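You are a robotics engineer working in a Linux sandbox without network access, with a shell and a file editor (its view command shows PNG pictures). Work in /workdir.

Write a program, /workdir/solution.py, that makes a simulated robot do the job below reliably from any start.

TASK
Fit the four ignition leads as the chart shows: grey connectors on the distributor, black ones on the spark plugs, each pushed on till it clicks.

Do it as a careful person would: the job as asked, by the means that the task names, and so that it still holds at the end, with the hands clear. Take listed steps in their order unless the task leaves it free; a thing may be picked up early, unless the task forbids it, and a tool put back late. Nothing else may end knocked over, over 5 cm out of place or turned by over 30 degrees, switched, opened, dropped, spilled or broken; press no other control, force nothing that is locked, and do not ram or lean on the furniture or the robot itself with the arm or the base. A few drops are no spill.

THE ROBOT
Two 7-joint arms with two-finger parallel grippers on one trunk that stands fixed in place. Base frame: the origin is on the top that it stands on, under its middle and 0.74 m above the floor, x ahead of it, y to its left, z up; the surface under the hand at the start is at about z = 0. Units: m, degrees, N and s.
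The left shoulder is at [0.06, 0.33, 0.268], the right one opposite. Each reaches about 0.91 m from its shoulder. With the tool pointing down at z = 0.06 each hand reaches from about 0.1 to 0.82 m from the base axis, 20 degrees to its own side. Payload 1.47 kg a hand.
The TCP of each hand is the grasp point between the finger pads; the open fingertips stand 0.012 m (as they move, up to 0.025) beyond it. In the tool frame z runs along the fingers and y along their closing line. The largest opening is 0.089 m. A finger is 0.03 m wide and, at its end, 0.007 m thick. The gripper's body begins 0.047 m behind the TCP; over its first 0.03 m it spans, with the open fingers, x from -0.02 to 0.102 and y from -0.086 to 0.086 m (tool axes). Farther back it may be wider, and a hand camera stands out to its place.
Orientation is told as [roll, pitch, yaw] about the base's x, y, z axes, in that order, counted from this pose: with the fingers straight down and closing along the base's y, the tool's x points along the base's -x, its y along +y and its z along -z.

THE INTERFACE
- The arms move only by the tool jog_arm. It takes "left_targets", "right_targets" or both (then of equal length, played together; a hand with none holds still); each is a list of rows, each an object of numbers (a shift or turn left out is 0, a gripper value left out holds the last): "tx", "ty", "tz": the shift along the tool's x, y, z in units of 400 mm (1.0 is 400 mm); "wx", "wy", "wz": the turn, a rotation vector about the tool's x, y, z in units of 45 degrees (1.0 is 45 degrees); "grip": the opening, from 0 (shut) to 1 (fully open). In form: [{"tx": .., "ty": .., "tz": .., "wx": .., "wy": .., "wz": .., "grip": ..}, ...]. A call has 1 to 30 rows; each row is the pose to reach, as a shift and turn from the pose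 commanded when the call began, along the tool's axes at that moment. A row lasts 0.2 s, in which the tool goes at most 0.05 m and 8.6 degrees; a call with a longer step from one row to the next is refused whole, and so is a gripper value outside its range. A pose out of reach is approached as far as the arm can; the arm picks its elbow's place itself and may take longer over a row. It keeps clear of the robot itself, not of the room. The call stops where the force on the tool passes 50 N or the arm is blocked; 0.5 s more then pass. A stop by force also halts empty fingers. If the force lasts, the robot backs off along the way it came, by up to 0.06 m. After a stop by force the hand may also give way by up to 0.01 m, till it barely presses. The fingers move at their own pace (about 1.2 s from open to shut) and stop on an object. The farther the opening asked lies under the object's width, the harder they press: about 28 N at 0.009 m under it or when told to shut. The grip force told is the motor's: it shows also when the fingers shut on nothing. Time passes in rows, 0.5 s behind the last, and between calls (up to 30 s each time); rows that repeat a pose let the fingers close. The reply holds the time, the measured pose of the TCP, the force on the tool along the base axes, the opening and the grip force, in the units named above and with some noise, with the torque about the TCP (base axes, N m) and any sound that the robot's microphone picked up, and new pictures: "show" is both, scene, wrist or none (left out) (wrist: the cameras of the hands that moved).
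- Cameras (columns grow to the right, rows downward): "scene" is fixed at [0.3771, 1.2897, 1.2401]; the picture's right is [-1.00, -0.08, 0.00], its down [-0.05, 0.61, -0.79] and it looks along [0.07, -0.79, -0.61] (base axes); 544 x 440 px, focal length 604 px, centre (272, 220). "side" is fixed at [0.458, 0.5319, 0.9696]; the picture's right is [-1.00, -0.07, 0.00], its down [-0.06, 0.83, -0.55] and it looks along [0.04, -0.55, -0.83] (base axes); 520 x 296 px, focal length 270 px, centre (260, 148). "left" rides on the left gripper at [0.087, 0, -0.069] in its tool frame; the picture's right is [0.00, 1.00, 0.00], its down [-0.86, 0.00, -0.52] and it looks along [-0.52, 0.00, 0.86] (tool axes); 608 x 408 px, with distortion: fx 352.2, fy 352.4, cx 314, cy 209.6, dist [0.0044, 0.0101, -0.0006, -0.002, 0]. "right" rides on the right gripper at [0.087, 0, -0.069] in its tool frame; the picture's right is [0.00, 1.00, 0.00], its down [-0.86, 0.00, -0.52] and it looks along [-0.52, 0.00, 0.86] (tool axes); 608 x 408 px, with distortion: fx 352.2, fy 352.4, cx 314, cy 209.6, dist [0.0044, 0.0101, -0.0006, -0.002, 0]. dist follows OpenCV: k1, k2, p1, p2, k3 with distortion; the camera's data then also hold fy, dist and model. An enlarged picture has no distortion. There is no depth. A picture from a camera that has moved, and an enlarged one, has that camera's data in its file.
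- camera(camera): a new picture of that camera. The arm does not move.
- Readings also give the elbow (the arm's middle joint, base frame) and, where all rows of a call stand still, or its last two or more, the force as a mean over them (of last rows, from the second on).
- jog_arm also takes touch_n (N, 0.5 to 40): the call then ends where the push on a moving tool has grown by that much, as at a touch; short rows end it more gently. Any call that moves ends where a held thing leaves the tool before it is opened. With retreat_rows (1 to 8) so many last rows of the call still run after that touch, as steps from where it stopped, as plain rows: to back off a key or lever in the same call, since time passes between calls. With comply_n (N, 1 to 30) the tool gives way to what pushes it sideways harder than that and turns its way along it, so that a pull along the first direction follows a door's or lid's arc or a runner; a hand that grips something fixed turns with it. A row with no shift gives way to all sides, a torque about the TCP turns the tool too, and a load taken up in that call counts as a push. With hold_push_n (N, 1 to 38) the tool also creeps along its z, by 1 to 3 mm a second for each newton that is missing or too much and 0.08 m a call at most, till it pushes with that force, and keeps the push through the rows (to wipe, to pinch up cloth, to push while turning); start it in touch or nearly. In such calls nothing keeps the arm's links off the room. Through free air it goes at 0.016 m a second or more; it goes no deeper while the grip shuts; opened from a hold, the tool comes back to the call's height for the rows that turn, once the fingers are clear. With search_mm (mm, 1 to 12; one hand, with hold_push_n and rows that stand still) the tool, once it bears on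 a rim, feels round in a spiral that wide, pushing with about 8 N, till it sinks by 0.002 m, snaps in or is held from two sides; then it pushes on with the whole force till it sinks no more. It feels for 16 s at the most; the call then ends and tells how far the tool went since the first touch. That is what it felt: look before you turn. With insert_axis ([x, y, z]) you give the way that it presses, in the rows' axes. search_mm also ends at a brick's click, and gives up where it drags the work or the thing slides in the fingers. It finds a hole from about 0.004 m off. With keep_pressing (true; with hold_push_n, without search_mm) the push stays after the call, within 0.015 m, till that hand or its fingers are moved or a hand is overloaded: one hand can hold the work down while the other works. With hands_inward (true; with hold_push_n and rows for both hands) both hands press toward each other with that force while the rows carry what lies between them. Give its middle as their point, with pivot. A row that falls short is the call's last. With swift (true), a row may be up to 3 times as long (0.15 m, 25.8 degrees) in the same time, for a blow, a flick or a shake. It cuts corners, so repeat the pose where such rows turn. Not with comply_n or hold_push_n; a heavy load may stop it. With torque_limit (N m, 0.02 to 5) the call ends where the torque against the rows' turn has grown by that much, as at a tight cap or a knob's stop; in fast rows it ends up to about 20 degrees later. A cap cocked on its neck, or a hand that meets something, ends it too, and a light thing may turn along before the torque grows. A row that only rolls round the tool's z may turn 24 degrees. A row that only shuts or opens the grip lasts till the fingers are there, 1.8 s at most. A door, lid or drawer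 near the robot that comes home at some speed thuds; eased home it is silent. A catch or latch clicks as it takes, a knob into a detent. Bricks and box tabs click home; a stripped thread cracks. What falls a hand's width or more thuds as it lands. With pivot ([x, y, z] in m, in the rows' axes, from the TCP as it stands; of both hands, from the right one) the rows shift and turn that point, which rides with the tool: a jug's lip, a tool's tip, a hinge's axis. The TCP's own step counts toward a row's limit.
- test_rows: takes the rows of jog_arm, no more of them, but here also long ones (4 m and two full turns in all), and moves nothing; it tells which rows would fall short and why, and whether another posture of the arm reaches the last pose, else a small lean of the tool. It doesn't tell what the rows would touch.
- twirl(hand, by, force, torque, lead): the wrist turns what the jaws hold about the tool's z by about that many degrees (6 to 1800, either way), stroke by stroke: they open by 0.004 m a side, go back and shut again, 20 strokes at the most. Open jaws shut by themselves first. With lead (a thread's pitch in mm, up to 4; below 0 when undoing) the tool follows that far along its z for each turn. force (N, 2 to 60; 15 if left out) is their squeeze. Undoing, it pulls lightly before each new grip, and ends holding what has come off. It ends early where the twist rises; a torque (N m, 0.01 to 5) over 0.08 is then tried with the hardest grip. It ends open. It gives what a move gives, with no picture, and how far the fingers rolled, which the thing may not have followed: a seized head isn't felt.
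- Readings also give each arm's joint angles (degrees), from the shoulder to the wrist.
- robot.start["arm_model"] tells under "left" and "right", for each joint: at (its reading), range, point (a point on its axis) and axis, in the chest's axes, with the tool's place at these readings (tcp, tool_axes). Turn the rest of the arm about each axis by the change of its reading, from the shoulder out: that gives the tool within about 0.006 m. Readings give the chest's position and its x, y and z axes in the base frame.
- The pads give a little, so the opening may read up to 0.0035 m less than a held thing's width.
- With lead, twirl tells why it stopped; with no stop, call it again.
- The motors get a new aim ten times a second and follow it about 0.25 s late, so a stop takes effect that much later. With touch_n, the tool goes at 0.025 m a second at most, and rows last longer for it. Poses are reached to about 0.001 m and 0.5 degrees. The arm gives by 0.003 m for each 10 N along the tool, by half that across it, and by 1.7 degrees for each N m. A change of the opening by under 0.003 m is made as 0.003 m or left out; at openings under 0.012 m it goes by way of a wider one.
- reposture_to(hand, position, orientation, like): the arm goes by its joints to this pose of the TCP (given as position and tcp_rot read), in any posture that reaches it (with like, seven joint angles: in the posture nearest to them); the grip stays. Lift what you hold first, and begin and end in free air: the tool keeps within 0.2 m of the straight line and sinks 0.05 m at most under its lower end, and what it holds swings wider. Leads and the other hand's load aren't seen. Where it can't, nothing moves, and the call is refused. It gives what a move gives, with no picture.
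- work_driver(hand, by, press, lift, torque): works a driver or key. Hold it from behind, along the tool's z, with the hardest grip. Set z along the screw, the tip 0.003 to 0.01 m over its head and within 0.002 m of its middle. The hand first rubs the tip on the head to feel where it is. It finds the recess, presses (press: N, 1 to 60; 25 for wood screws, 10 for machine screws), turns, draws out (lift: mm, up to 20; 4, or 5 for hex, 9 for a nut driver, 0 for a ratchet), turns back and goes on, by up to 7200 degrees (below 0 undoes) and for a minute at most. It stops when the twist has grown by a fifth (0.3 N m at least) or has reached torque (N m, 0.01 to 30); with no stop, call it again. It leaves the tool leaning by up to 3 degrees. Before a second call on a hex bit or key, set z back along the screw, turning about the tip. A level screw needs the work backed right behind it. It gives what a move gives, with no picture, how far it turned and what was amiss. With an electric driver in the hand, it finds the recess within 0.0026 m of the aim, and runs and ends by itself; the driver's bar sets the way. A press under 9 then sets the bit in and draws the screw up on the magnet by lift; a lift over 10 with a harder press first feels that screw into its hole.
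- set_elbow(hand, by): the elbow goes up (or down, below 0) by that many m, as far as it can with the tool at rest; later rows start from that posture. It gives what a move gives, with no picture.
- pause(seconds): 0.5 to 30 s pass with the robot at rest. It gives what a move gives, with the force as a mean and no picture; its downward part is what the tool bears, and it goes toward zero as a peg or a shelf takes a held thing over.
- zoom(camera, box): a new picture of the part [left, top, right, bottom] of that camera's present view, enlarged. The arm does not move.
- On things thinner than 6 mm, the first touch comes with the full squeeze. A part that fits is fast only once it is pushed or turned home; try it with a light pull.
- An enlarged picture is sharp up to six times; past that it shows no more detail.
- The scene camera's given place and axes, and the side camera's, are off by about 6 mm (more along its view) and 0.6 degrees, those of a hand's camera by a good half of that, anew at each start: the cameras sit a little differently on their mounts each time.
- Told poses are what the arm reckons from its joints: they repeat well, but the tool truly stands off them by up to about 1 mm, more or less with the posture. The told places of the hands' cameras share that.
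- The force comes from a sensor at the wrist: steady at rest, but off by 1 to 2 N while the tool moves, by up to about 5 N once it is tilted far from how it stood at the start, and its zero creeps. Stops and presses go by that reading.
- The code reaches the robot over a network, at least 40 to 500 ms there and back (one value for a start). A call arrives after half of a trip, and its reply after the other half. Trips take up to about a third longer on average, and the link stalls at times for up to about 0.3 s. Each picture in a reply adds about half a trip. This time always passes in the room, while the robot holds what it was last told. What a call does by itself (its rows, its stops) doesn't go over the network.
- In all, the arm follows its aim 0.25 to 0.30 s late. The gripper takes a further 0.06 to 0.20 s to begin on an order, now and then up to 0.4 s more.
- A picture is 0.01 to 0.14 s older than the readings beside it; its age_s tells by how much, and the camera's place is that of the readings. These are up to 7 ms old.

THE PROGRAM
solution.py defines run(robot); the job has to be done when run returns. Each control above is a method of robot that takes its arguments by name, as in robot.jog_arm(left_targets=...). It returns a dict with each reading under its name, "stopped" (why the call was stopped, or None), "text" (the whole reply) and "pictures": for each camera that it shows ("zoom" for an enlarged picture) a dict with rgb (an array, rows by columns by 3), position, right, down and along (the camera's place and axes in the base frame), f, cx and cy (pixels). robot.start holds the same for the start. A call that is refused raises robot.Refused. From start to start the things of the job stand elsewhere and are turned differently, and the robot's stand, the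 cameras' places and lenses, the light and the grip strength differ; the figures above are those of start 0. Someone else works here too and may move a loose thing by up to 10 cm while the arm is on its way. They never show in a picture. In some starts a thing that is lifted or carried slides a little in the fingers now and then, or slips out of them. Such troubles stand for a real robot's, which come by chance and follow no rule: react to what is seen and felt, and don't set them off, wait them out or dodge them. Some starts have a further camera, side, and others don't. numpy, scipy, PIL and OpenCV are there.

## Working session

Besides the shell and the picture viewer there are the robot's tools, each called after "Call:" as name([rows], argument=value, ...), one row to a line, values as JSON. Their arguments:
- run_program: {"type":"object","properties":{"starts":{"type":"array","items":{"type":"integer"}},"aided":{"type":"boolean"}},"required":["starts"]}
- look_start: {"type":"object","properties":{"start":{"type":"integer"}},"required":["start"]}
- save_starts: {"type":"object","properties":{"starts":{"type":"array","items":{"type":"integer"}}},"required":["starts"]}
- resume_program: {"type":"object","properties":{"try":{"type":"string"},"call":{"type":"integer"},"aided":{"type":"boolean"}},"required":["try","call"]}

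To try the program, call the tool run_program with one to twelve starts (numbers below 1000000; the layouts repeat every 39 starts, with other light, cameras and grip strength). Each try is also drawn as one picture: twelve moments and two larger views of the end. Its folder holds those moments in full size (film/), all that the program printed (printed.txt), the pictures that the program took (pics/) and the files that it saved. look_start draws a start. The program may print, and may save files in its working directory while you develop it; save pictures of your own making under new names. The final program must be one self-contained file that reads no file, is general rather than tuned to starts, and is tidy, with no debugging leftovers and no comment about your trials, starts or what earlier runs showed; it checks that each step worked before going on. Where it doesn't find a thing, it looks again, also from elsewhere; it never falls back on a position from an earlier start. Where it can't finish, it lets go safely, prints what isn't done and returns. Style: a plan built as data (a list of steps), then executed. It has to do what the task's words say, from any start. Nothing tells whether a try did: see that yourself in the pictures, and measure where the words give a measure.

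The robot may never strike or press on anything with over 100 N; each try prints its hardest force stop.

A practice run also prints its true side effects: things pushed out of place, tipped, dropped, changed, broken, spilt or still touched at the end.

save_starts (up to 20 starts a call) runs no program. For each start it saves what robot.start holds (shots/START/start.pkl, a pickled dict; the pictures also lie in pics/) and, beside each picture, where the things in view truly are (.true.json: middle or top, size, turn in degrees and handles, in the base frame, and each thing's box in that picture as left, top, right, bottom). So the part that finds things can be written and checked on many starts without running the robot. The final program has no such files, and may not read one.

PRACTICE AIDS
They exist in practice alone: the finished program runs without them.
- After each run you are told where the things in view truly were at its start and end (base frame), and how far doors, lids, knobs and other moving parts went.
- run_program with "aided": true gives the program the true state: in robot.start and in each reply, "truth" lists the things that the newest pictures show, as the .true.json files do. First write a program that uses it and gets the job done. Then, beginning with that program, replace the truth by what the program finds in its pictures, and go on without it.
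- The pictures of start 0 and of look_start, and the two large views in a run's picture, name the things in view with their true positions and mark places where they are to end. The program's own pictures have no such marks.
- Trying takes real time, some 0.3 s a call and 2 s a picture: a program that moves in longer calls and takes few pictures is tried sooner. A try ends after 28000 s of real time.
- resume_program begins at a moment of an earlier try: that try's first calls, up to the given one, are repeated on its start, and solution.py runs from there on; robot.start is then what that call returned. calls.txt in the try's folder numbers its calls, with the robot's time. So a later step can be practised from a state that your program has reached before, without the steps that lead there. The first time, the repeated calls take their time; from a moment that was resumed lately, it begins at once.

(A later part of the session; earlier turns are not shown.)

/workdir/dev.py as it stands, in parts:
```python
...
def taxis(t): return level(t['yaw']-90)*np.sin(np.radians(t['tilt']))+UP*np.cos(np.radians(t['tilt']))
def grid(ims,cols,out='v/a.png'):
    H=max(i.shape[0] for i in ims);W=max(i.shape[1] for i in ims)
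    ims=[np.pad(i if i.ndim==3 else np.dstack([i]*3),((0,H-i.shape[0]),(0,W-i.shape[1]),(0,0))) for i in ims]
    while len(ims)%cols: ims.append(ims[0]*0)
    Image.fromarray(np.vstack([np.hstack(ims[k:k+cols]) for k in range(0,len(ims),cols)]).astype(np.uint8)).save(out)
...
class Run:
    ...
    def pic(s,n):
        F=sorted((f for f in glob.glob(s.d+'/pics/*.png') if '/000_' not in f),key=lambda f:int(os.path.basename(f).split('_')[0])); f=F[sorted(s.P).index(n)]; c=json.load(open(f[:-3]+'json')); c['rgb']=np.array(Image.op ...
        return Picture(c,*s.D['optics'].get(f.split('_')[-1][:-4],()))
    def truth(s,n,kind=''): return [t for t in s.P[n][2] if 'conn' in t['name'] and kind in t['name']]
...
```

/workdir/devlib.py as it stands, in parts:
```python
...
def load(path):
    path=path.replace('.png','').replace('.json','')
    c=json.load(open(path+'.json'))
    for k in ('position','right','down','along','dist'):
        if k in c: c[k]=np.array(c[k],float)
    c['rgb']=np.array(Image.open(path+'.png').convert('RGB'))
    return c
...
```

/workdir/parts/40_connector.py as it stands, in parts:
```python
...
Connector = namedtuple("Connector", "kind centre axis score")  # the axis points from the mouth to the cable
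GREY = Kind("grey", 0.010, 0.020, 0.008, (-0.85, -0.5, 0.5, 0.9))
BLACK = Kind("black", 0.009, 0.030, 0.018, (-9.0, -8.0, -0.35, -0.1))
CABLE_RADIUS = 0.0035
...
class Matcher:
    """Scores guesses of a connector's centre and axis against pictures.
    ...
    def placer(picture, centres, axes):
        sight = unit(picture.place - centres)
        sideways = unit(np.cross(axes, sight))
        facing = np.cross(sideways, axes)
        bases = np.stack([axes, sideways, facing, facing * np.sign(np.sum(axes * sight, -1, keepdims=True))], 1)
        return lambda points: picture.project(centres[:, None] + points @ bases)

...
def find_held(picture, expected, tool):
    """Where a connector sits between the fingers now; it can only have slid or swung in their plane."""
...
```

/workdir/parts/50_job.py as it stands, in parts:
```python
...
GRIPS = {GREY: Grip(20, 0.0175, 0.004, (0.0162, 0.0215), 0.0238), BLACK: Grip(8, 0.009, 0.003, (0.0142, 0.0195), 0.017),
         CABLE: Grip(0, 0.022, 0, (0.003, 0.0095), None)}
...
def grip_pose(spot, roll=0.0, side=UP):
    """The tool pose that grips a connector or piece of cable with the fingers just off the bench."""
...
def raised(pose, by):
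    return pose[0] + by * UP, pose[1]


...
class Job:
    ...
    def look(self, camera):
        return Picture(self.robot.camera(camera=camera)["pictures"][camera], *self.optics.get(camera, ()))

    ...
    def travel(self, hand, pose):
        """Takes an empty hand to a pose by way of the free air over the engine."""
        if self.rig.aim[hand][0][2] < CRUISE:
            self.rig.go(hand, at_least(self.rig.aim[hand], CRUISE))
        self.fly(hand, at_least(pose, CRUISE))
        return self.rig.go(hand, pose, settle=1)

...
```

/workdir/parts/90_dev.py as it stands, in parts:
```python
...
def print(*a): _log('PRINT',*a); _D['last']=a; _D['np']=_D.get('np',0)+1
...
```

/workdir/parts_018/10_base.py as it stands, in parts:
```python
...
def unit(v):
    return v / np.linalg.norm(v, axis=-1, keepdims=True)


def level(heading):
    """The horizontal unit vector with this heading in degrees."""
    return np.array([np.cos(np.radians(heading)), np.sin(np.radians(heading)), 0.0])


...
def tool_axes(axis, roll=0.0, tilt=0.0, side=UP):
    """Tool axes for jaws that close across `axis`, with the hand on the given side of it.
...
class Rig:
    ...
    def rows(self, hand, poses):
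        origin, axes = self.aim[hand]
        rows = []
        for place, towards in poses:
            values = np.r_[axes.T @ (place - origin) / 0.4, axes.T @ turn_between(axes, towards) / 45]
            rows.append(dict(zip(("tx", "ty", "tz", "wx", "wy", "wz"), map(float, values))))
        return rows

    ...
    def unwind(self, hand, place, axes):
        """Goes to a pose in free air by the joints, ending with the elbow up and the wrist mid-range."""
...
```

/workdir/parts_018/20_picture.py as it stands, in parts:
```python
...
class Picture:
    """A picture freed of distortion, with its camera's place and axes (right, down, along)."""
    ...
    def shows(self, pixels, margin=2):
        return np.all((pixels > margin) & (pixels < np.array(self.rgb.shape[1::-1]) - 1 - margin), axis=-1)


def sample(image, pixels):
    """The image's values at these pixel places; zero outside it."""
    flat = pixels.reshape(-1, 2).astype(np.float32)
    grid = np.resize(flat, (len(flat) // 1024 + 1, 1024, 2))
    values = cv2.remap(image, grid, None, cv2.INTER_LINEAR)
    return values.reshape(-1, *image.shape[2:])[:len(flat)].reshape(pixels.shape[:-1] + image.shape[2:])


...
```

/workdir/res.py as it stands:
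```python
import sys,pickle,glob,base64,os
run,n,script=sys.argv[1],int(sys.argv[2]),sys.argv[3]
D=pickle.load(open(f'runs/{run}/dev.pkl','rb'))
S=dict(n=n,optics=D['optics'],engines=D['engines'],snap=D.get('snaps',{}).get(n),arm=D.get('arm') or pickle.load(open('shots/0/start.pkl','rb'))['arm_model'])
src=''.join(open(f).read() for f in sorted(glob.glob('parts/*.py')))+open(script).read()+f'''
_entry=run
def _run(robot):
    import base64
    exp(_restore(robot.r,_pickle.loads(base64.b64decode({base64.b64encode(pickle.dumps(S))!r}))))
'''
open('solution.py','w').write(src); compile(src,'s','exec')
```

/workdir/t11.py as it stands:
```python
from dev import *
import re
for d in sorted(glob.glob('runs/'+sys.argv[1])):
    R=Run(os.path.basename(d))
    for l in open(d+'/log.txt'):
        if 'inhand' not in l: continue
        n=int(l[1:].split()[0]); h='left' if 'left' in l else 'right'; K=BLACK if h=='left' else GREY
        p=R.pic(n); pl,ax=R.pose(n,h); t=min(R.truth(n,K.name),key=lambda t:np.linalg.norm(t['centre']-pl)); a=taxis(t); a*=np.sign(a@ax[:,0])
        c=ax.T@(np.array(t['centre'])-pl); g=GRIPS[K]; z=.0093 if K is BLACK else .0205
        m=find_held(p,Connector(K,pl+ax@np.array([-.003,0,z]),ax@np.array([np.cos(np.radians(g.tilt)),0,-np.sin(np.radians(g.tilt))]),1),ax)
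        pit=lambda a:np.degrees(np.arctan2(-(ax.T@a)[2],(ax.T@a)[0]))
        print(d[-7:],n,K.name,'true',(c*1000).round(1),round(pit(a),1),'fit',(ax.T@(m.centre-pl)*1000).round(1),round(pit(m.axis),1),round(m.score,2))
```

View /workdir/runs/019_start71/film.png

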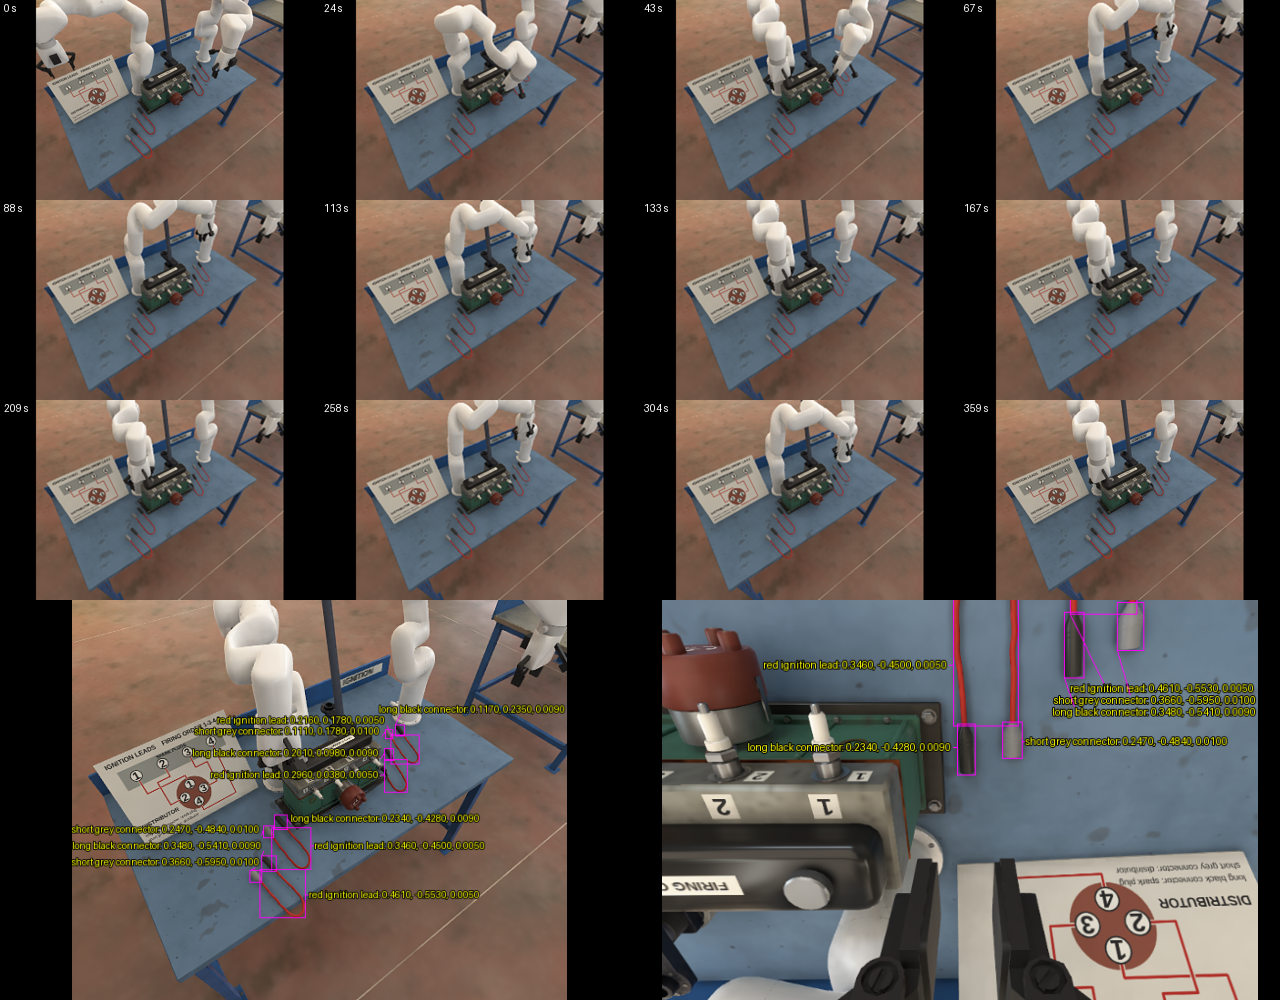

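```bash
cd /workdir && cat > t15.py <<'EOF'
from dev import *
import collections
E=json.load(open('engines.json'))
im=np.full((1300,1100,3),255,np.uint8)
def px(p): return (int(650-p[1]*1000*.8),int(1000-p[0]*1000))
for s in range(39):
    T={}
    for f in glob.glob(f'shots/{s}/pics/*.true.json'):
        d=json.load(open(f)); d=d if isinstance(d,list) else d.get('things',d)
        for t in d:
            if 'conn' in t['name'] or 'lead' in t['name']: T[tuple(t['centre'])]=t
    G=[t for t in T.values() if 'grey' in t['name']]
    print(s,len(G),' '.join(f"({t['centre'][0]:.2f},{t['centre'][1]:.2f},{t['centre'][2]*1000:.0f}|{t['yaw']-90:.0f})" for t in sorted(G,key=lambda t:-t['centre'][1])), [round(t['centre'][2],3) for t in T.values() if t['centre'][2]>.0105])
EOF
python t15.py
```

```text
0 4 (0.11,0.05,11|14) (0.20,-0.05,10|69) (0.61,-0.21,10|31) (0.69,-0.48,10|40) [0.011]
1 3 (0.24,0.02,10|78) (0.62,-0.35,10|66) (0.59,-0.47,10|45) []
2 4 (0.07,0.12,10|29) (0.31,0.10,10|53) (0.62,-0.30,10|79) (0.65,-0.40,10|61) []
3 4 (0.12,0.09,10|52) (0.32,0.08,10|56) (0.73,-0.30,10|43) (0.75,-0.43,10|45) []
4 4 (0.16,0.08,10|-32) (0.35,-0.04,10|-4) (0.23,-0.61,10|-4) (0.27,-0.72,10|6) []
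5 3 (0.24,0.07,10|41) (0.64,-0.36,10|56) (0.67,-0.48,10|45) []
6 4 (0.32,0.10,10|-4) (0.25,-0.03,10|1) (0.37,-0.61,10|21) (0.28,-0.75,10|-1) []
7 3 (0.09,0.08,10|67) (0.61,-0.40,10|53) (0.70,-0.46,10|53) []
8 3 (0.29,0.10,10|56) (0.62,-0.39,10|17) (0.69,-0.52,10|36) []
9 3 (0.18,0.16,10|43) (0.64,-0.31,10|41) (0.69,-0.44,10|40) []
10 3 (0.23,0.07,10|35) (0.61,-0.24,12|-114) (0.74,-0.37,10|83) [0.012, 0.011]
11 4 (0.16,0.18,10|44) (0.30,0.09,10|76) (0.58,-0.44,10|10) (0.71,-0.45,10|23) []
12 4 (0.15,0.18,10|23) (0.24,0.04,10|23) (0.61,-0.29,10|18) (0.72,-0.41,10|9) []
13 4 (0.14,0.05,10|46) (0.25,-0.02,10|68) (0.72,-0.37,10|45) (0.74,-0.49,10|72) []
14 4 (0.29,0.12,10|80) (0.09,0.09,10|45) (0.68,-0.27,10|55) (0.69,-0.44,10|12) []
15 4 (0.27,0.12,10|35) (0.09,0.08,10|50) (0.60,-0.17,10|36) (0.73,-0.37,10|11) []
16 3 (0.10,0.15,10|19) (0.68,-0.25,10|76) (0.67,-0.46,10|16) []
17 4 (0.20,0.16,10|26) (0.18,0.02,10|62) (0.64,-0.33,10|46) (0.71,-0.44,10|18) []
18 3 (0.39,-0.03,10|43) (0.69,-0.32,10|65) (0.55,-0.55,10|21) []
19 4 (0.28,0.18,10|74) (0.10,0.13,10|13) (0.60,-0.15,10|44) (0.73,-0.33,10|68) []
20 4 (0.33,0.06,10|12) (0.15,-0.06,10|39) (0.72,-0.30,10|79) (0.81,-0.41,10|49) []
21 4 (0.28,0.12,10|45) (0.37,0.07,10|31) (0.64,-0.23,10|13) (0.72,-0.45,10|72) []
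22 4 (0.16,0.15,10|26) (0.32,0.07,10|44) (0.66,-0.23,10|19) (0.73,-0.39,10|55) []
23 4 (0.10,0.13,10|22) (0.27,0.11,10|54) (0.60,-0.23,10|47) (0.68,-0.35,10|41) []
24 4 (0.18,0.07,10|20) (0.18,-0.06,10|56) (0.64,-0.41,10|55) (0.77,-0.51,10|48) []
25 4 (0.20,0.20,10|81) (0.14,-0.09,10|51) (0.57,-0.22,10|16) (0.75,-0.43,10|43) []
26 3 (0.18,0.08,16|-73) (0.68,-0.41,10|64) (0.61,-0.49,10|42) [0.022, 0.025, 0.016]
27 4 (0.19,0.12,10|43) (0.17,-0.11,10|72) (0.62,-0.30,10|17) (0.76,-0.47,10|66) []
28 4 (0.31,0.07,10|21) (0.14,0.05,10|22) (0.68,-0.25,10|43) (0.74,-0.47,10|55) []
29 4 (0.32,0.10,10|68) (0.10,0.08,10|50) (0.68,-0.28,10|60) (0.78,-0.33,10|63) []
30 4 (0.14,0.17,10|27) (0.16,-0.04,10|16) (0.68,-0.31,10|58) (0.77,-0.37,10|70) []
31 4 (0.17,0.08,10|50) (0.34,0.07,10|35) (0.77,-0.27,11|42) (0.83,-0.40,10|75) [0.011]
32 4 (0.11,0.18,10|-16) (0.19,0.04,10|-17) (0.25,-0.48,10|3) (0.36,-0.59,10|8) []
33 4 (0.13,0.06,10|-9) (0.36,-0.04,10|-18) (0.18,-0.61,10|-33) (0.36,-0.71,10|-2) []
34 4 (0.31,0.11,10|73) (0.15,-0.02,10|43) (0.67,-0.35,10|59) (0.79,-0.43,10|51) []
35 4 (0.32,0.09,10|44) (0.15,-0.02,10|64) (0.69,-0.37,10|35) (0.75,-0.51,10|50) []
36 4 (0.12,0.14,10|42) (0.16,-0.01,10|42) (0.71,-0.48,10|77) (0.57,-0.48,12|-136) [0.014, 0.012, 0.011]
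37 3 (0.09,0.09,10|30) (0.67,-0.29,10|54) (0.68,-0.50,10|41) []
38 4 (0.19,0.19,11|67) (0.18,0.06,10|68) (0.73,-0.29,10|72) (0.57,-0.33,10|48) [0.011]
```

```bash
cd /workdir && cat > x3.py <<'EOF'
def exp(j):
    spots=[(.111,.178,-16),(.07,.12,29),(.14,.17,27),(.15,.18,23),(.16,.18,44),(.2,.2,81),(.10,.15,19),(.19,.19,67),(.12,.14,42),(.10,.13,13)]
    global _log
    lg=_log
    j.travel('right',(np.array([.3,.0,.33]),tool_axes(level(30))))
    for place,head in (((.42,.42,.35),0),((.35,.58,.35),40),((.2,.7,.35),70),((.3,.8,.35),60),((.0,.72,.35),100),((.55,.5,.35),20)):
        try: j.rig.unwind('left',np.array(place),tool_axes(level(head)))
        except j.robot.Refused: continue
        out=[]
        _log=lambda *a:None
        for x,y,h in spots:
            s=''
            for roll in (0,10,-10):
                pose=grip_pose(Connector(GREY,np.array([x,y,.01]),level(h),1),roll)
                t=j.robot.test_rows(right_targets=j.rig.rows('right',[raised(pose,.18),raised(pose,.1),pose]))['text']
                s+='+' if 'every row' in t else ('o' if 'other arm' in t else '-')
            out.append(s)
        _log=lg
        _log(place,j.rig.reply['left_joint angles'],j.rig.reply['left_elbow'],' '.join(out))
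    j.look('scene')
EOF
python res.py 019_start71 29 x3.py
```

```text
(no output)
```

Call:
resume_program(try="019_start71", call=29)

```text
start 71: the program ran to its end; ended at 150 s after 189 calls; force stops 0; side effects: none; picture: runs/022_start71/film.png
truly, at the start (base frame, m): red ignition lead middle [0.461, -0.553, 0.005]; short grey connector middle [0.366, -0.595, 0.01], turned 98.0 degrees; long black connector middle [0.348, -0.541, 0.009], turned 98.0 degrees; red ignition lead middle [0.346, -0.45, 0.005]; short grey connector middle [0.247, -0.484, 0.01], turned 93.0 degrees; long black connector middle [0.234, -0.428, 0.009], turned 93.0 degrees; red ignition lead middle [0.296, 0.038, 0.005]; long black connector middle [0.201, 0.098, 0.009], turned 73.0 degrees; red ignition lead middle [0.216, 0.178, 0.005]; short grey connector middle [0.111, 0.178, 0.01], turned 74.0 degrees; long black connector middle [0.117, 0.235, 0.009], turned 75.0 degrees; wiring chart middle [-0.037, -0.629, 0.133], turned 93.0 degrees
truly, at the end (base frame, m): red ignition lead middle [0.461, -0.553, 0.005]; short grey connector middle [0.366, -0.595, 0.01], turned 98.0 degrees; long black connector middle [0.348, -0.541, 0.009], turned 98.0 degrees; red ignition lead middle [0.346, -0.45, 0.005]; short grey connector middle [0.247, -0.484, 0.01], turned 93.0 degrees; long black connector middle [0.234, -0.428, 0.009], turned 93.0 degrees; red ignition lead middle [0.296, 0.038, 0.005]; short grey connector middle [0.19, 0.043, 0.01], turned 73.0 degrees; long black connector middle [0.201, 0.098, 0.009], turned 73.0 degrees; red ignition lead middle [0.216, 0.178, 0.005]; short grey connector middle [0.111, 0.178, 0.01], turned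 74.0 degrees; long black connector middle [0.117, 0.235, 0.009], turned 75.0 degrees
None -1
```

```bash
cd /workdir && cat runs/022*/log.txt | cut -c1-420
```

```text
[62 64s] (0.42, 0.42, 0.35) [-10.3, -20.7, -3.0, 117.5, -1.1, 83.2, -13.2] [0.0061, 0.3229, 0.5611] ++o ooo ooo +++ o+o o+o ooo o+o ooo o+o
[93 78s] (0.35, 0.58, 0.35) [-41.3, -18.5, 0.6, 115.6, 0.1, 82.7, -0.7] [0.028, 0.301, 0.563] ooo o+o ooo ooo ooo ooo ooo ooo ooo ooo
[124 92s] (0.2, 0.7, 0.35) [-67.2, -16.0, -1.9, 113.5, -0.3, 82.6, 1.0] [0.0468, 0.3029, 0.5642] o+o ++o ooo ooo ooo ooo o+o ooo o+o ++o
[155 107s] (0.3, 0.8, 0.35) [-63.0, 10.1, -0.1, 84.6, 0.1, 85.1, -3.1] [0.1069, 0.422, 0.5472] o+o ++o ooo ooo ooo ooo o+o ooo ++o +++
[186 122s] (0.0, 0.72, 0.35) [-101.1, -16.0, 2.1, 113.4, 0.6, 82.7, 0.7] [0.0681, 0.301, 0.564] +++ ++o ++o ++o o+o o+o ++o o+o ++o +++
[217 137s] (0.55, 0.5, 0.35) [-21.2, 8.7, 2.2, 86.3, -0.4, 85.3, 1.2] [0.1501, 0.3629, 0.55] o+o ooo ooo o+o ooo ooo ooo ooo ooo ooo
```

```bash
cd /workdir; python - <<'EOF'
from dev import *
ims=[]
for s in (10,36,26,0,31,38):
    im=np.array(Image.open(f'shots/{s}/pics/000_scene.png').convert('RGB'))
    ims.append(cv2.resize(im[100:380,60:460],None,fx=1.6,fy=1.6,interpolation=cv2.INTER_CUBIC))
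grid(ims,3)
EOF
```

```text
(no output)
```

View /workdir/v/a.png

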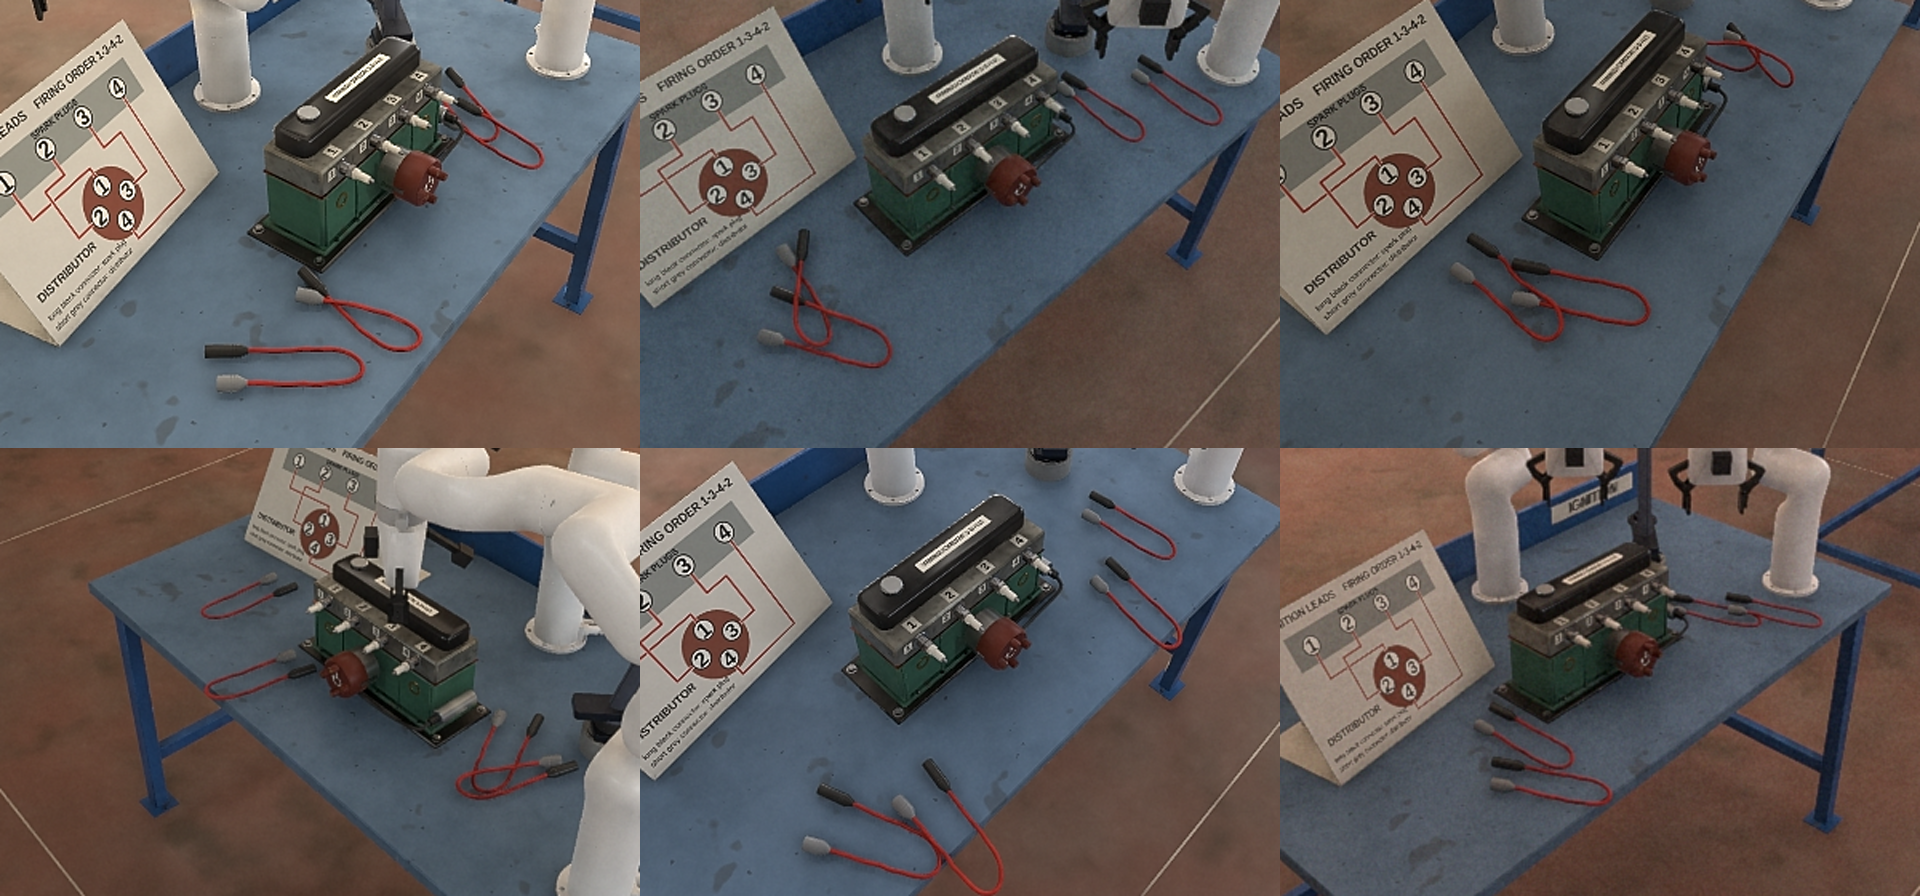

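```bash
cd /workdir && cp -r parts parts_019 && python t11.py '019*' > /tmp/old.txt; awk '{print}' /tmp/old.txt | python -c "
import sys,re
import numpy as np
for l in sys.stdin:
    v=[float(x) for x in re.findall(r'-?\d+\.?\d*',l.split('true')[1])]
    tx,_,tz,tp,fx,_,fz,fp,s=v; h=30 if 'black' in l else 20
    m=lambda x,z,p:np.array([x-h*np.cos(np.radians(p)),z+h*np.sin(np.radians(p))])
    e=m(fx,fz,fp)-m(tx,tz,tp); 
    if abs(e[1])>2.5 or abs(tp-(8 if h==30 else 20))>6: print(l.strip(),e.round(1))
"; wc -l /tmp/old.txt
```

```text
start39 66 black true [-2.9  1.3 19.8] 7.9 fit [ 1.9 -0.  14.8] 9.5 0.66 [ 4.9 -4.2]
start39 140 black true [-2.   0.8 10.7] 8.2 fit [-3.8  0.   8.3] 0.3 0.58 [-2.1 -6.5]
start39 210 grey true [ 0.8  0.4 24.5] 18.7 fit [ 3.2  0.  26.7] 29.0 0.74 [3.9 5.5]
start39 232 grey true [-3.1  0.2 21.1] 22.7 fit [-1.  -0.  22.5] 28.9 0.89 [3.  3.3]
start43 89 black true [-1.2  1.4 11.1] 7.4 fit [ 5.9 -0.  20.1] 31.4 0.61 [11.2 20.8]
start43 305 grey true [-0.8 -0.1 18.9] -45.5 fit [ 6.4  0.  30.4] 23.5 0.46 [ 2.9 33.7]
start43 695 black true [-0.5  1.8 10.6] 8.6 fit [ 5.4 -0.  19.6] 30.0 0.62 [ 9.6 19.5]
start43 759 black true [ 0.5  1.7 10.8] 9.8 fit [-2.1  0.  10.4] 5.4 0.73 [-2.9 -2.7]
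start53 63 grey true [-2.8  0.7 21.5] 17.4 fit [ 0.3  0.  23.9] 27.0 0.84 [4.4 5.5]
start53 169 grey true [-3.5  0.9 18.4] 23.2 fit [-2.4 -0.  21.1] 27.8 0.93 [1.8 4.1]
start53 408 grey true [-3.1  0.7 18.7] 24.1 fit [-2.6 -0.  20.9] 28.2 0.92 [1.1 3.5]
start53 420 grey true [-4.2  0.3 17.2] 32.7 fit [-5.4 -0.  18. ] 30.8 0.83 [-1.5  0.2]
start53 422 grey true [-3.5  1.3 17.6] 33.1 fit [-5.5 -0.  18. ] 30.7 0.85 [-2.4 -0.3]
start57 69 grey true [-2.5  0.5 20.9] 19.4 fit [-0.2 -0.  23.3] 27.6 0.84 [3.4 5. ]
start57 154 black true [-2.8  0.7 19.5] 7.9 fit [ 2.4  0.  15.2] 11.1 0.7 [ 5.5 -2.6]
start57 155 grey true [-2.5  0.  19.4] 23.3 fit [-1.3 -0.  22.2] 28.9 0.92 [2.1 4.6]
start57 188 grey true [ 2.6 -0.8 20.8] -7.2 fit [-0.2  0.  23.4] -10.0 0.87 [-2.7  1.6]
start57 218 grey true [-3.  -0.5 20.7] 19.0 fit [-1.2 -0.  22.3] 28.0 0.99 [3.1 4.5]
start57 323 grey true [-1.4  0.4 21.1] 20.0 fit [ 0.1  0.  23.6] 27.8 0.84 [2.6 5. ]
start57 422 grey true [-1.5 -0.4 21.8] 19.6 fit [ 0.3  0.  23.9] 28.1 0.94 [3.  4.8]
start57 444 grey true [-2.3 -0.4 19.9] 21.7 fit [-1.3 -0.  22.2] 28.6 0.9 [2.  4.5]
start57 490 black true [-1.4  0.9 11.4] 7.8 fit [-2.3 -0.  10. ] 2.0 0.72 [-1.2 -4.4]
start65 114 grey true [-4.2  1.6 20. ] 22.0 fit [-1.5 -0.  21.9] 29.6 0.72 [3.9 4.3]
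start65 139 grey true [-3.9  1.2 19.9] 21.5 fit [-1.2 -0.  22.2] 29.1 0.8 [3.8 4.7]
start65 332 grey true [-2.2  1.4 21.9] 19.4 fit [ 1.2 -0.  24.5] 29.3 0.73 [4.8 5.7]
start65 354 grey true [-3.6  1.3 20.4] 22.0 fit [-1.2 -0.  22.3] 29.0 0.7 [3.5 4.1]
142 /tmp/old.txt
```

```bash
cd /workdir && cat > t16.py <<'EOF'
from dev import *
ims=[]
for a in sys.argv[1:]:
    r,n,h=a.split(':'); n=int(n); R=Run(r); h={'l':'left','r':'right'}[h]; K=BLACK if h=='left' else GREY
    p=R.pic(n); pl,ax=R.pose(n,h); t=min(R.truth(n,K.name),key=lambda t:np.linalg.norm(t['centre']-pl)); a=taxis(t); a*=np.sign(a@ax[:,0])
    g=GRIPS[K]; z=.0093 if K is BLACK else .0205
    m=find_held(p,Connector(K,pl+ax@np.array([-.003,0,z]),ax@np.array([np.cos(np.radians(g.tilt)),0,-np.sin(np.radians(g.tilt))]),1),ax)
    M=Matcher(K,[p],True); k=2.5; x0,y0=255,195
    o=cv2.resize((255*(p.rgb[y0:y0+190,x0:x0+120]/255.)**.6).astype(np.uint8),None,fx=k,fy=k,interpolation=cv2.INTER_CUBIC)
    for c,A,col in ((np.array(t['centre']),a,(0,255,0)),(m.centre,m.axis,(255,255,0))):
        for x in (M.placer(p,c[None],A[None])(M.outline)[0]-(x0,y0)+.5)*k-.5: cv2.circle(o,tuple(x.round().astype(int)),1,col,-1)
    cv2.putText(o,f'{r[-2:]} {n}',(2,14),0,.5,(255,255,0)); ims.append(o)
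grid(ims,6)
EOF
python t16.py 019_start57:69:r 019_start57:218:r 019_start53:63:r 019_start65:114:r 019_start53:411:r 019_start53:420:r 019_start39:66:l 019_start39:140:l 019_start43:89:l 019_start43:759:l 019_start57:490:l 019_start53:449:l
```

```text
(no output)
```

View /workdir/v/a.png

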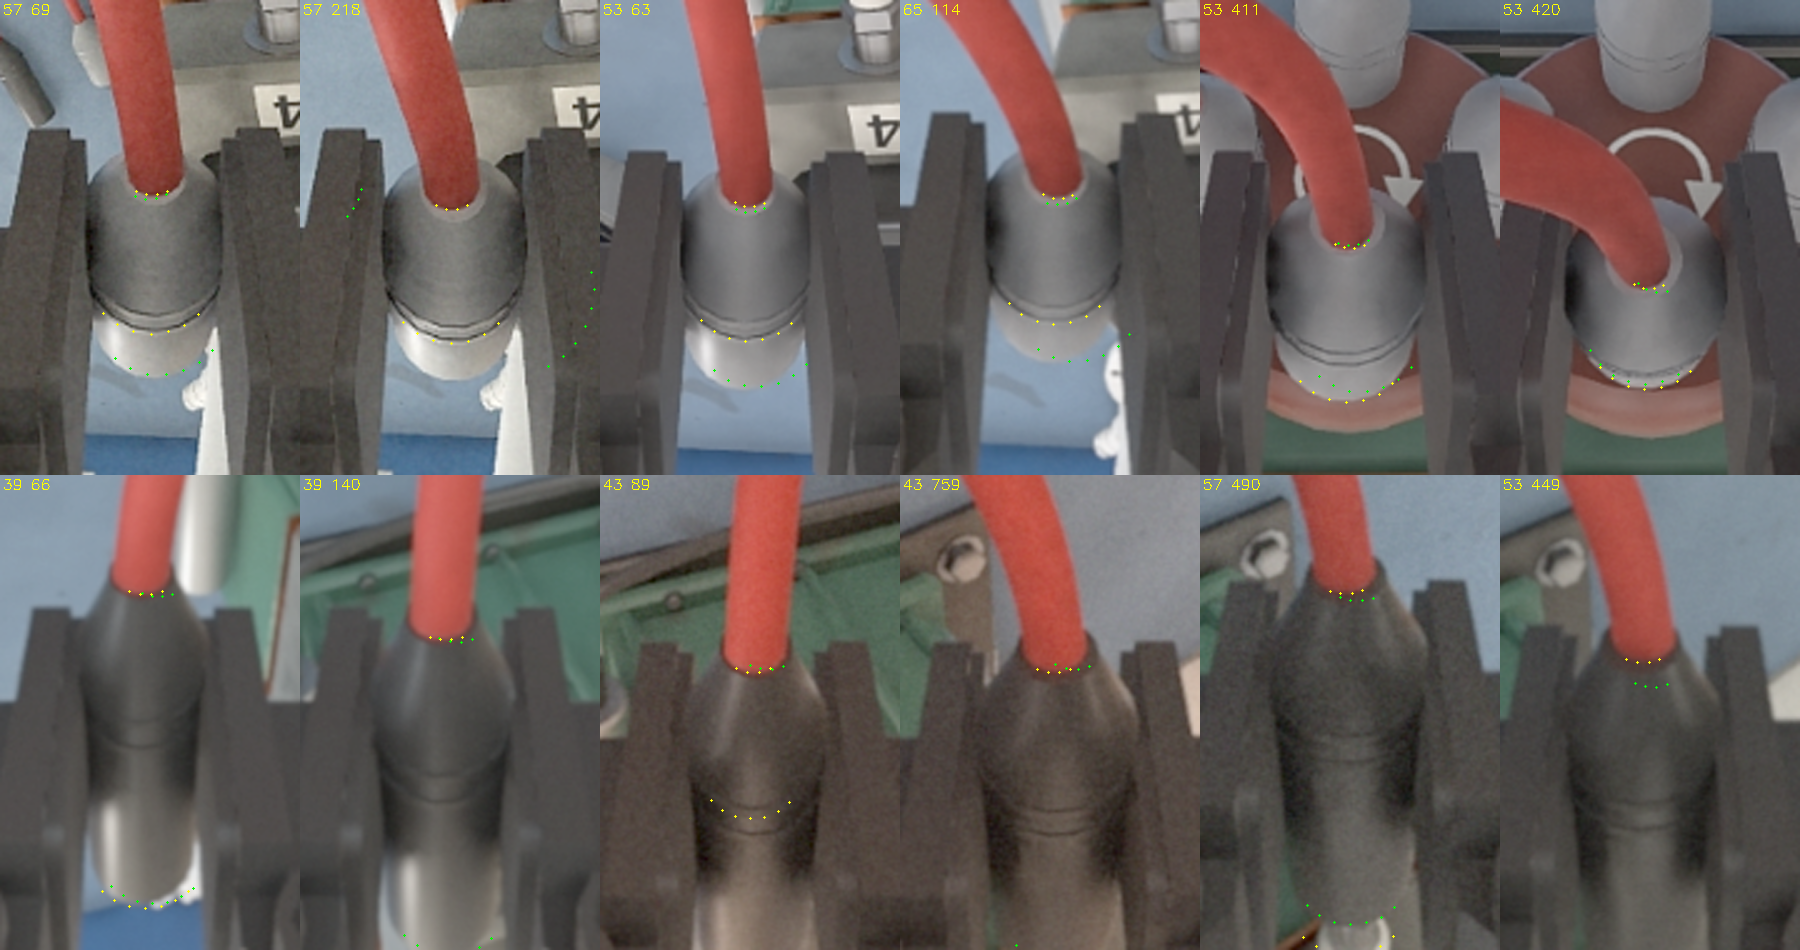

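```bash
cd /workdir && cat > t17.py <<'EOF'
from dev import *
import pickle
data=[]
for d in sorted(glob.glob('runs/019*')):
    R=Run(os.path.basename(d))
    for l in open(d+'/log.txt'):
        if 'inhand' not in l: continue
        n=int(l[1:].split()[0]); h='left' if 'left' in l else 'right'; K=BLACK if h=='left' else GREY
        p=R.pic(n); pl,ax=R.pose(n,h); t=min(R.truth(n,K.name),key=lambda t:np.linalg.norm(t['centre']-pl)); a=taxis(t); a*=np.sign(a@ax[:,0])
        c=ax.T@(np.array(t['centre'])-pl)
        if np.linalg.norm(c)>.035 or abs(c[1])>.004: continue
        data.append((d[-7:],n,K.name,p.rgb,p.place,p.axes,p.focal,p.centre,p.bench,pl,ax,c,ax.T@a))
pickle.dump(data,open('held.pkl','wb')); print(len(data))
EOF
python t17.py; cat > t18.py <<'EOF'
from dev import *
def load():
    for d,n,k,rgb,place,axes,focal,centre,bench,pl,ax,c,a in pickle.load(open('held.pkl','rb')):
        p=Picture(dict(f=focal[0],fy=focal[1],cx=centre[0]+.5,cy=centre[1]+.5,rgb=rgb,position=place,right=axes[:,0],down=axes[:,1],along=axes[:,2]),bench=bench)
        yield d,n,GREY if k=='grey' else BLACK,p,pl,ax,c,a
if __name__=='__main__':
  S=np.arange(-.034,.034,.0001); rows={'grey':[],'black':[]}
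  for d,n,K,p,pl,ax,c,a in load():
    t=Connector(K,pl+ax@(c*[1,0,1]),ax@unit(a*[1,0,1]),1); m=find_held(p,t,ax)
    if m.axis@t.axis<np.cos(np.radians(2.5)): continue
    place=Matcher.placer(p,m.centre[None],m.axis[None])
    pr=np.mean([sample(p.light.mean(-1),place(np.array([(s,K.radius*np.cos(b),K.radius*np.sin(b),0) for s in S]))[0]) for b in np.radians([70,80,90,100,110])],0)
    hp=pr-cv2.GaussianBlur(pr[None],(0,0),15)[0]; rows[K.name].append(hp)
  for k,v in rows.items():
    v=np.array(v); m=v.mean(0); i=[j for j in range(1,len(S)-1) if m[j]<m[j-1] and m[j]<m[j+1] and m[j]<-.005]; print(k,len(v),[(round(S[j]*1000,1),round(float(m[j]),3)) for j in i])
  grid([cv2.resize(np.clip(128+np.vstack(v)*1200,0,255),None,fx=2,fy=4,interpolation=cv2.INTER_NEAREST) for v in rows.values()],1)
EOF
python t18.py
```

```text
142
grey 38 [(np.float64(-27.0), -0.041), (np.float64(-21.3), -0.071), (np.float64(-2.2), -0.068), (np.float64(2.5), -0.045)]
black 85 [(np.float64(-28.2), -0.018), (np.float64(8.4), -0.067), (np.float64(13.4), -0.057), (np.float64(23.3), -0.005), (np.float64(26.4), -0.007)]
```

View /workdir/v/a.png

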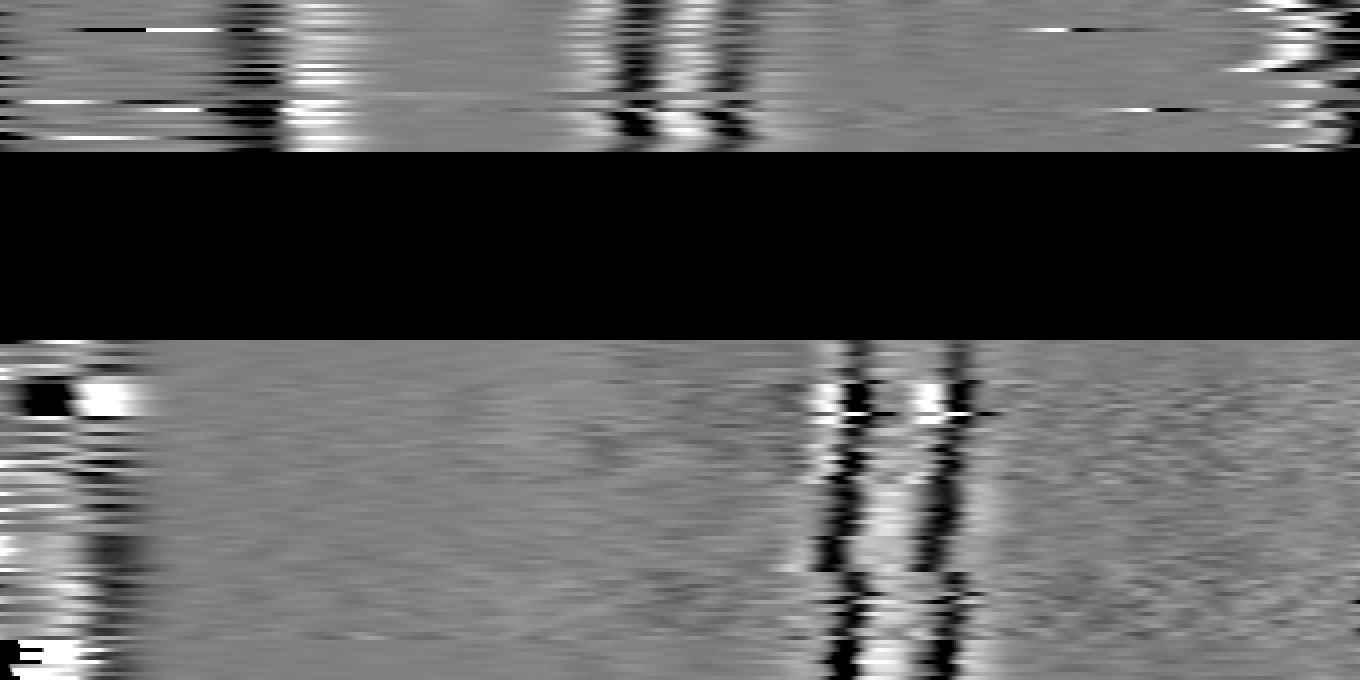

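```bash
cd /workdir && cat > t19.py <<'EOF'
from t18 import *
def find_held(picture, expected, tool, W=(1,1,.5), PR=.03):
    kind, pivot = expected.kind, tool[:, 1]
    across = np.cross(unit(expected.centre - picture.place), pivot)
    offsets, swings = (grid.reshape(-1, 1) for grid in np.meshgrid(np.arange(-0.016, 0.016, 0.00015), np.arange(-45, 45, 0.5)))
    centres = expected.centre + offsets * across
    axes = Rotation.from_rotvec(swings * pivot, degrees=True).apply(expected.axis)
    place = Matcher.placer(picture, centres, axes)
    def beside(image, along, radius, gap):
        pixels = place(np.array([(along, radius * np.cos(a), radius * np.sin(a), 0) for a in np.radians(np.linspace(55, 125, 7))]))
        return [sample(image, pixels + (0, step)) for step in (-gap, 0, gap)], picture.shows(pixels, 5)
    bright, warm, _ = picture.tones
    (cable, _, body), _ = beside(warm, kind.half, CABLE_RADIUS, 1.5)
    leaving = np.mean(cable - body, 1)
    grooves = 0
    for along in (0.017, 0.022):
        (above, on, below), _ = beside(bright, kind.half - along, kind.radius, 2)
        grooves += np.mean((above + below) / 2 - on, 1) / 2
    (inside, _, outside), shown = beside(picture.light, -kind.half, kind.radius, 2)
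    rim = np.mean(np.where(shown, np.linalg.norm(inside - outside, axis=-1), 0.1), 1)
    scores = W[0]*np.tanh(leaving / 1.0) + W[1]*np.tanh(grooves / 0.08) + W[2]*np.tanh(rim / 0.3) - PR * np.log1p((offsets[:, 0] / 0.003) ** 2 + (swings[:, 0] / 6) ** 2)
    best = np.argmax(scores)
    return Connector(kind, centres[best], axes[best], scores[best]),(leaving[best],grooves[best],rim[best])
D=list(load())
pit=lambda a:np.degrees(np.arctan2(-a[2],a[0]))
for W in eval(sys.argv[1]):
  E={'grey':[],'black':[]}
  for d,n,K,p,pl,ax,c,a in D:
    g=GRIPS[K]; z=.0093 if K is BLACK else .0205
    if c[2]>.017 and K is BLACK: z=.0195
    m,f=find_held(p,Connector(K,pl+ax@np.array([-.003,0,z]),ax@np.array([np.cos(np.radians(g.tilt)),0,-np.sin(np.radians(g.tilt))]),1),ax,W)
    mc,ma=ax.T@(m.centre-pl),ax.T@m.axis; e=((mc-K.half*ma)-(c-K.half*a))*1000
    E[K.name].append((e[0],e[2],pit(ma)-pit(a),m.score,*f))
    if abs(e[2])>3 and len(sys.argv)>2: print(d,n,K.name,'true',(c*1000).round(1),round(pit(a),1),'fit',(mc*1000).round(1),round(pit(ma),1),round(m.score,2),np.round(f,2),e.round(1))
  for k,v in E.items(): v=np.array(v); print(W,k,'med',np.median(v,0).round(2),'sd',v.std(0).round(2),'min',v[:,3:].min(0).round(2),(abs(v[:,1])>3).sum())
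EOF
python t19.py '[(1,1,.5)]' v;  python t19.py '[(1,1,0),(1,.5,.5),(2,1,1)]'
```

```text
start39 122 grey true [-0.6  0.5 21.8] 19.5 fit [-8.4 -0.  15.1] -16.5 1.71 [0.74 0.07 0.47] [ -8.1  -0.4 -19.1]
start43 69 grey true [-0.6  0.4 21.3] 19.9 fit [-7.5  0.  15.8] -8.5 1.69 [0.63 0.08 0.71] [ -7.8  -0.4 -15.3]
start43 89 black true [-1.2  1.4 11.1] 7.4 fit [ 1.9 -0.  15.3] 20.0 1.09 [0.61 0.02 0.27] [ 4.7 -1.3 10.6]
start43 92 black true [-0.7  1.2 10.3] 7.0 fit [ 2.  -0.  15.4] 20.5 1.55 [0.67 0.06 0.37] [ 3.7  4.9 12. ]
start43 192 black true [-1.   2.  10.1] 7.2 fit [ 1.9 -0.  15.3] 20.5 1.54 [0.68 0.05 0.43] [ 3.9  4.3 12.1]
start43 305 grey true [-0.8 -0.1 18.9] -45.5 fit [-13.1   0.    9.8] 34.0 1.03 [-0.    0.06  0.56] [-17.3  11.2  13.9]
start43 378 grey true [-0.7  0.2 21.1] 20.1 fit [-7.7 -0.  15.6] -8.0 1.69 [0.66 0.07 0.77] [ -8.   -0.2 -15.2]
start43 399 black true [-0.1  1.5  9.6] 8.0 fit [-9.1 -0.   1.8] 32.0 1.32 [0.01 0.13 0.67] [-4.7 -1.5  3.9]
start43 486 black true [0.6 1.8 9.6] 7.7 fit [ 1.7 -0.  15.1] 19.0 1.21 [0.58 0.03 0.42] [ 2.4 -1.1 11.2]
start53 420 grey true [-4.2  0.3 17.2] 32.7 fit [-8.2 -0.  15.2] 19.0 1.79 [0.47 0.13 0.78] [-6.   0.4 -6.3]
start57 70 black true [-1.8  1.1 10.9] 7.3 fit [ 3.2 -0.  16. ] 22.0 1.24 [0.68 0.03 0.37] [ 6.9 -1.1 12.6]
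start57 188 grey true [ 2.6 -0.8 20.8] -7.2 fit [-8.6  0.  14.8] 36.0 1.33 [0.01 0.12 1.04] [-7.6 -0.   8.2]
(1, 1, 0.5) grey med [-1.19 -0.93 -2.29  1.92  0.69  0.11  0.68] sd [ 3.02  4.43 14.4   0.22  0.15  0.04  0.45] min [ 1.03 -0.    0.04  0.2 ] 6
(1, 1, 0.5) black med [0.77 0.34 0.21 1.45 0.46 0.06 0.54] sd [2.66 2.83 7.27 0.16 0.17 0.03 0.18] min [ 1.09 -0.    0.02  0.07] 6
(1, 1, 0) grey med [-1.5  -1.09 -2.57  1.45  0.7   0.11  0.48] sd [ 3.44  6.49 16.01  0.19  0.12  0.03  0.47] min [ 0.62 -0.    0.03  0.05] 13
(1, 1, 0) black med [1.21 1.56 1.98 1.07 0.6  0.06 0.07] sd [2.45 3.65 6.38 0.16 0.12 0.03 0.25] min [0.76 0.   0.02 0.03] 18
(1, 0.5, 0.5) grey med [-1.14 -0.93 -2.3   1.49  0.69  0.1   0.68] sd [ 2.92  4.28 13.05  0.15  0.12  0.04  0.44] min [ 0.7  -0.    0.02  0.2 ] 5
(1, 0.5, 0.5) black med [1.42 0.3  0.07 1.16 0.52 0.05 0.52] sd [2.1  4.66 5.46 0.1  0.08 0.02 0.17] min [0.96 0.34 0.01 0.21] 19
(2, 1, 1) grey med [-1.19 -0.93 -2.3   2.98  0.69  0.1   0.68] sd [ 2.97  4.69 13.5   0.29  0.12  0.04  0.44] min [ 1.51 -0.    0.02  0.2 ] 6
(2, 1, 1) black med [1.67 0.34 0.08 2.34 0.53 0.05 0.49] sd [2.34 5.11 6.04 0.19 0.08 0.02 0.17] min [1.95 0.34 0.01 0.21] 23
```

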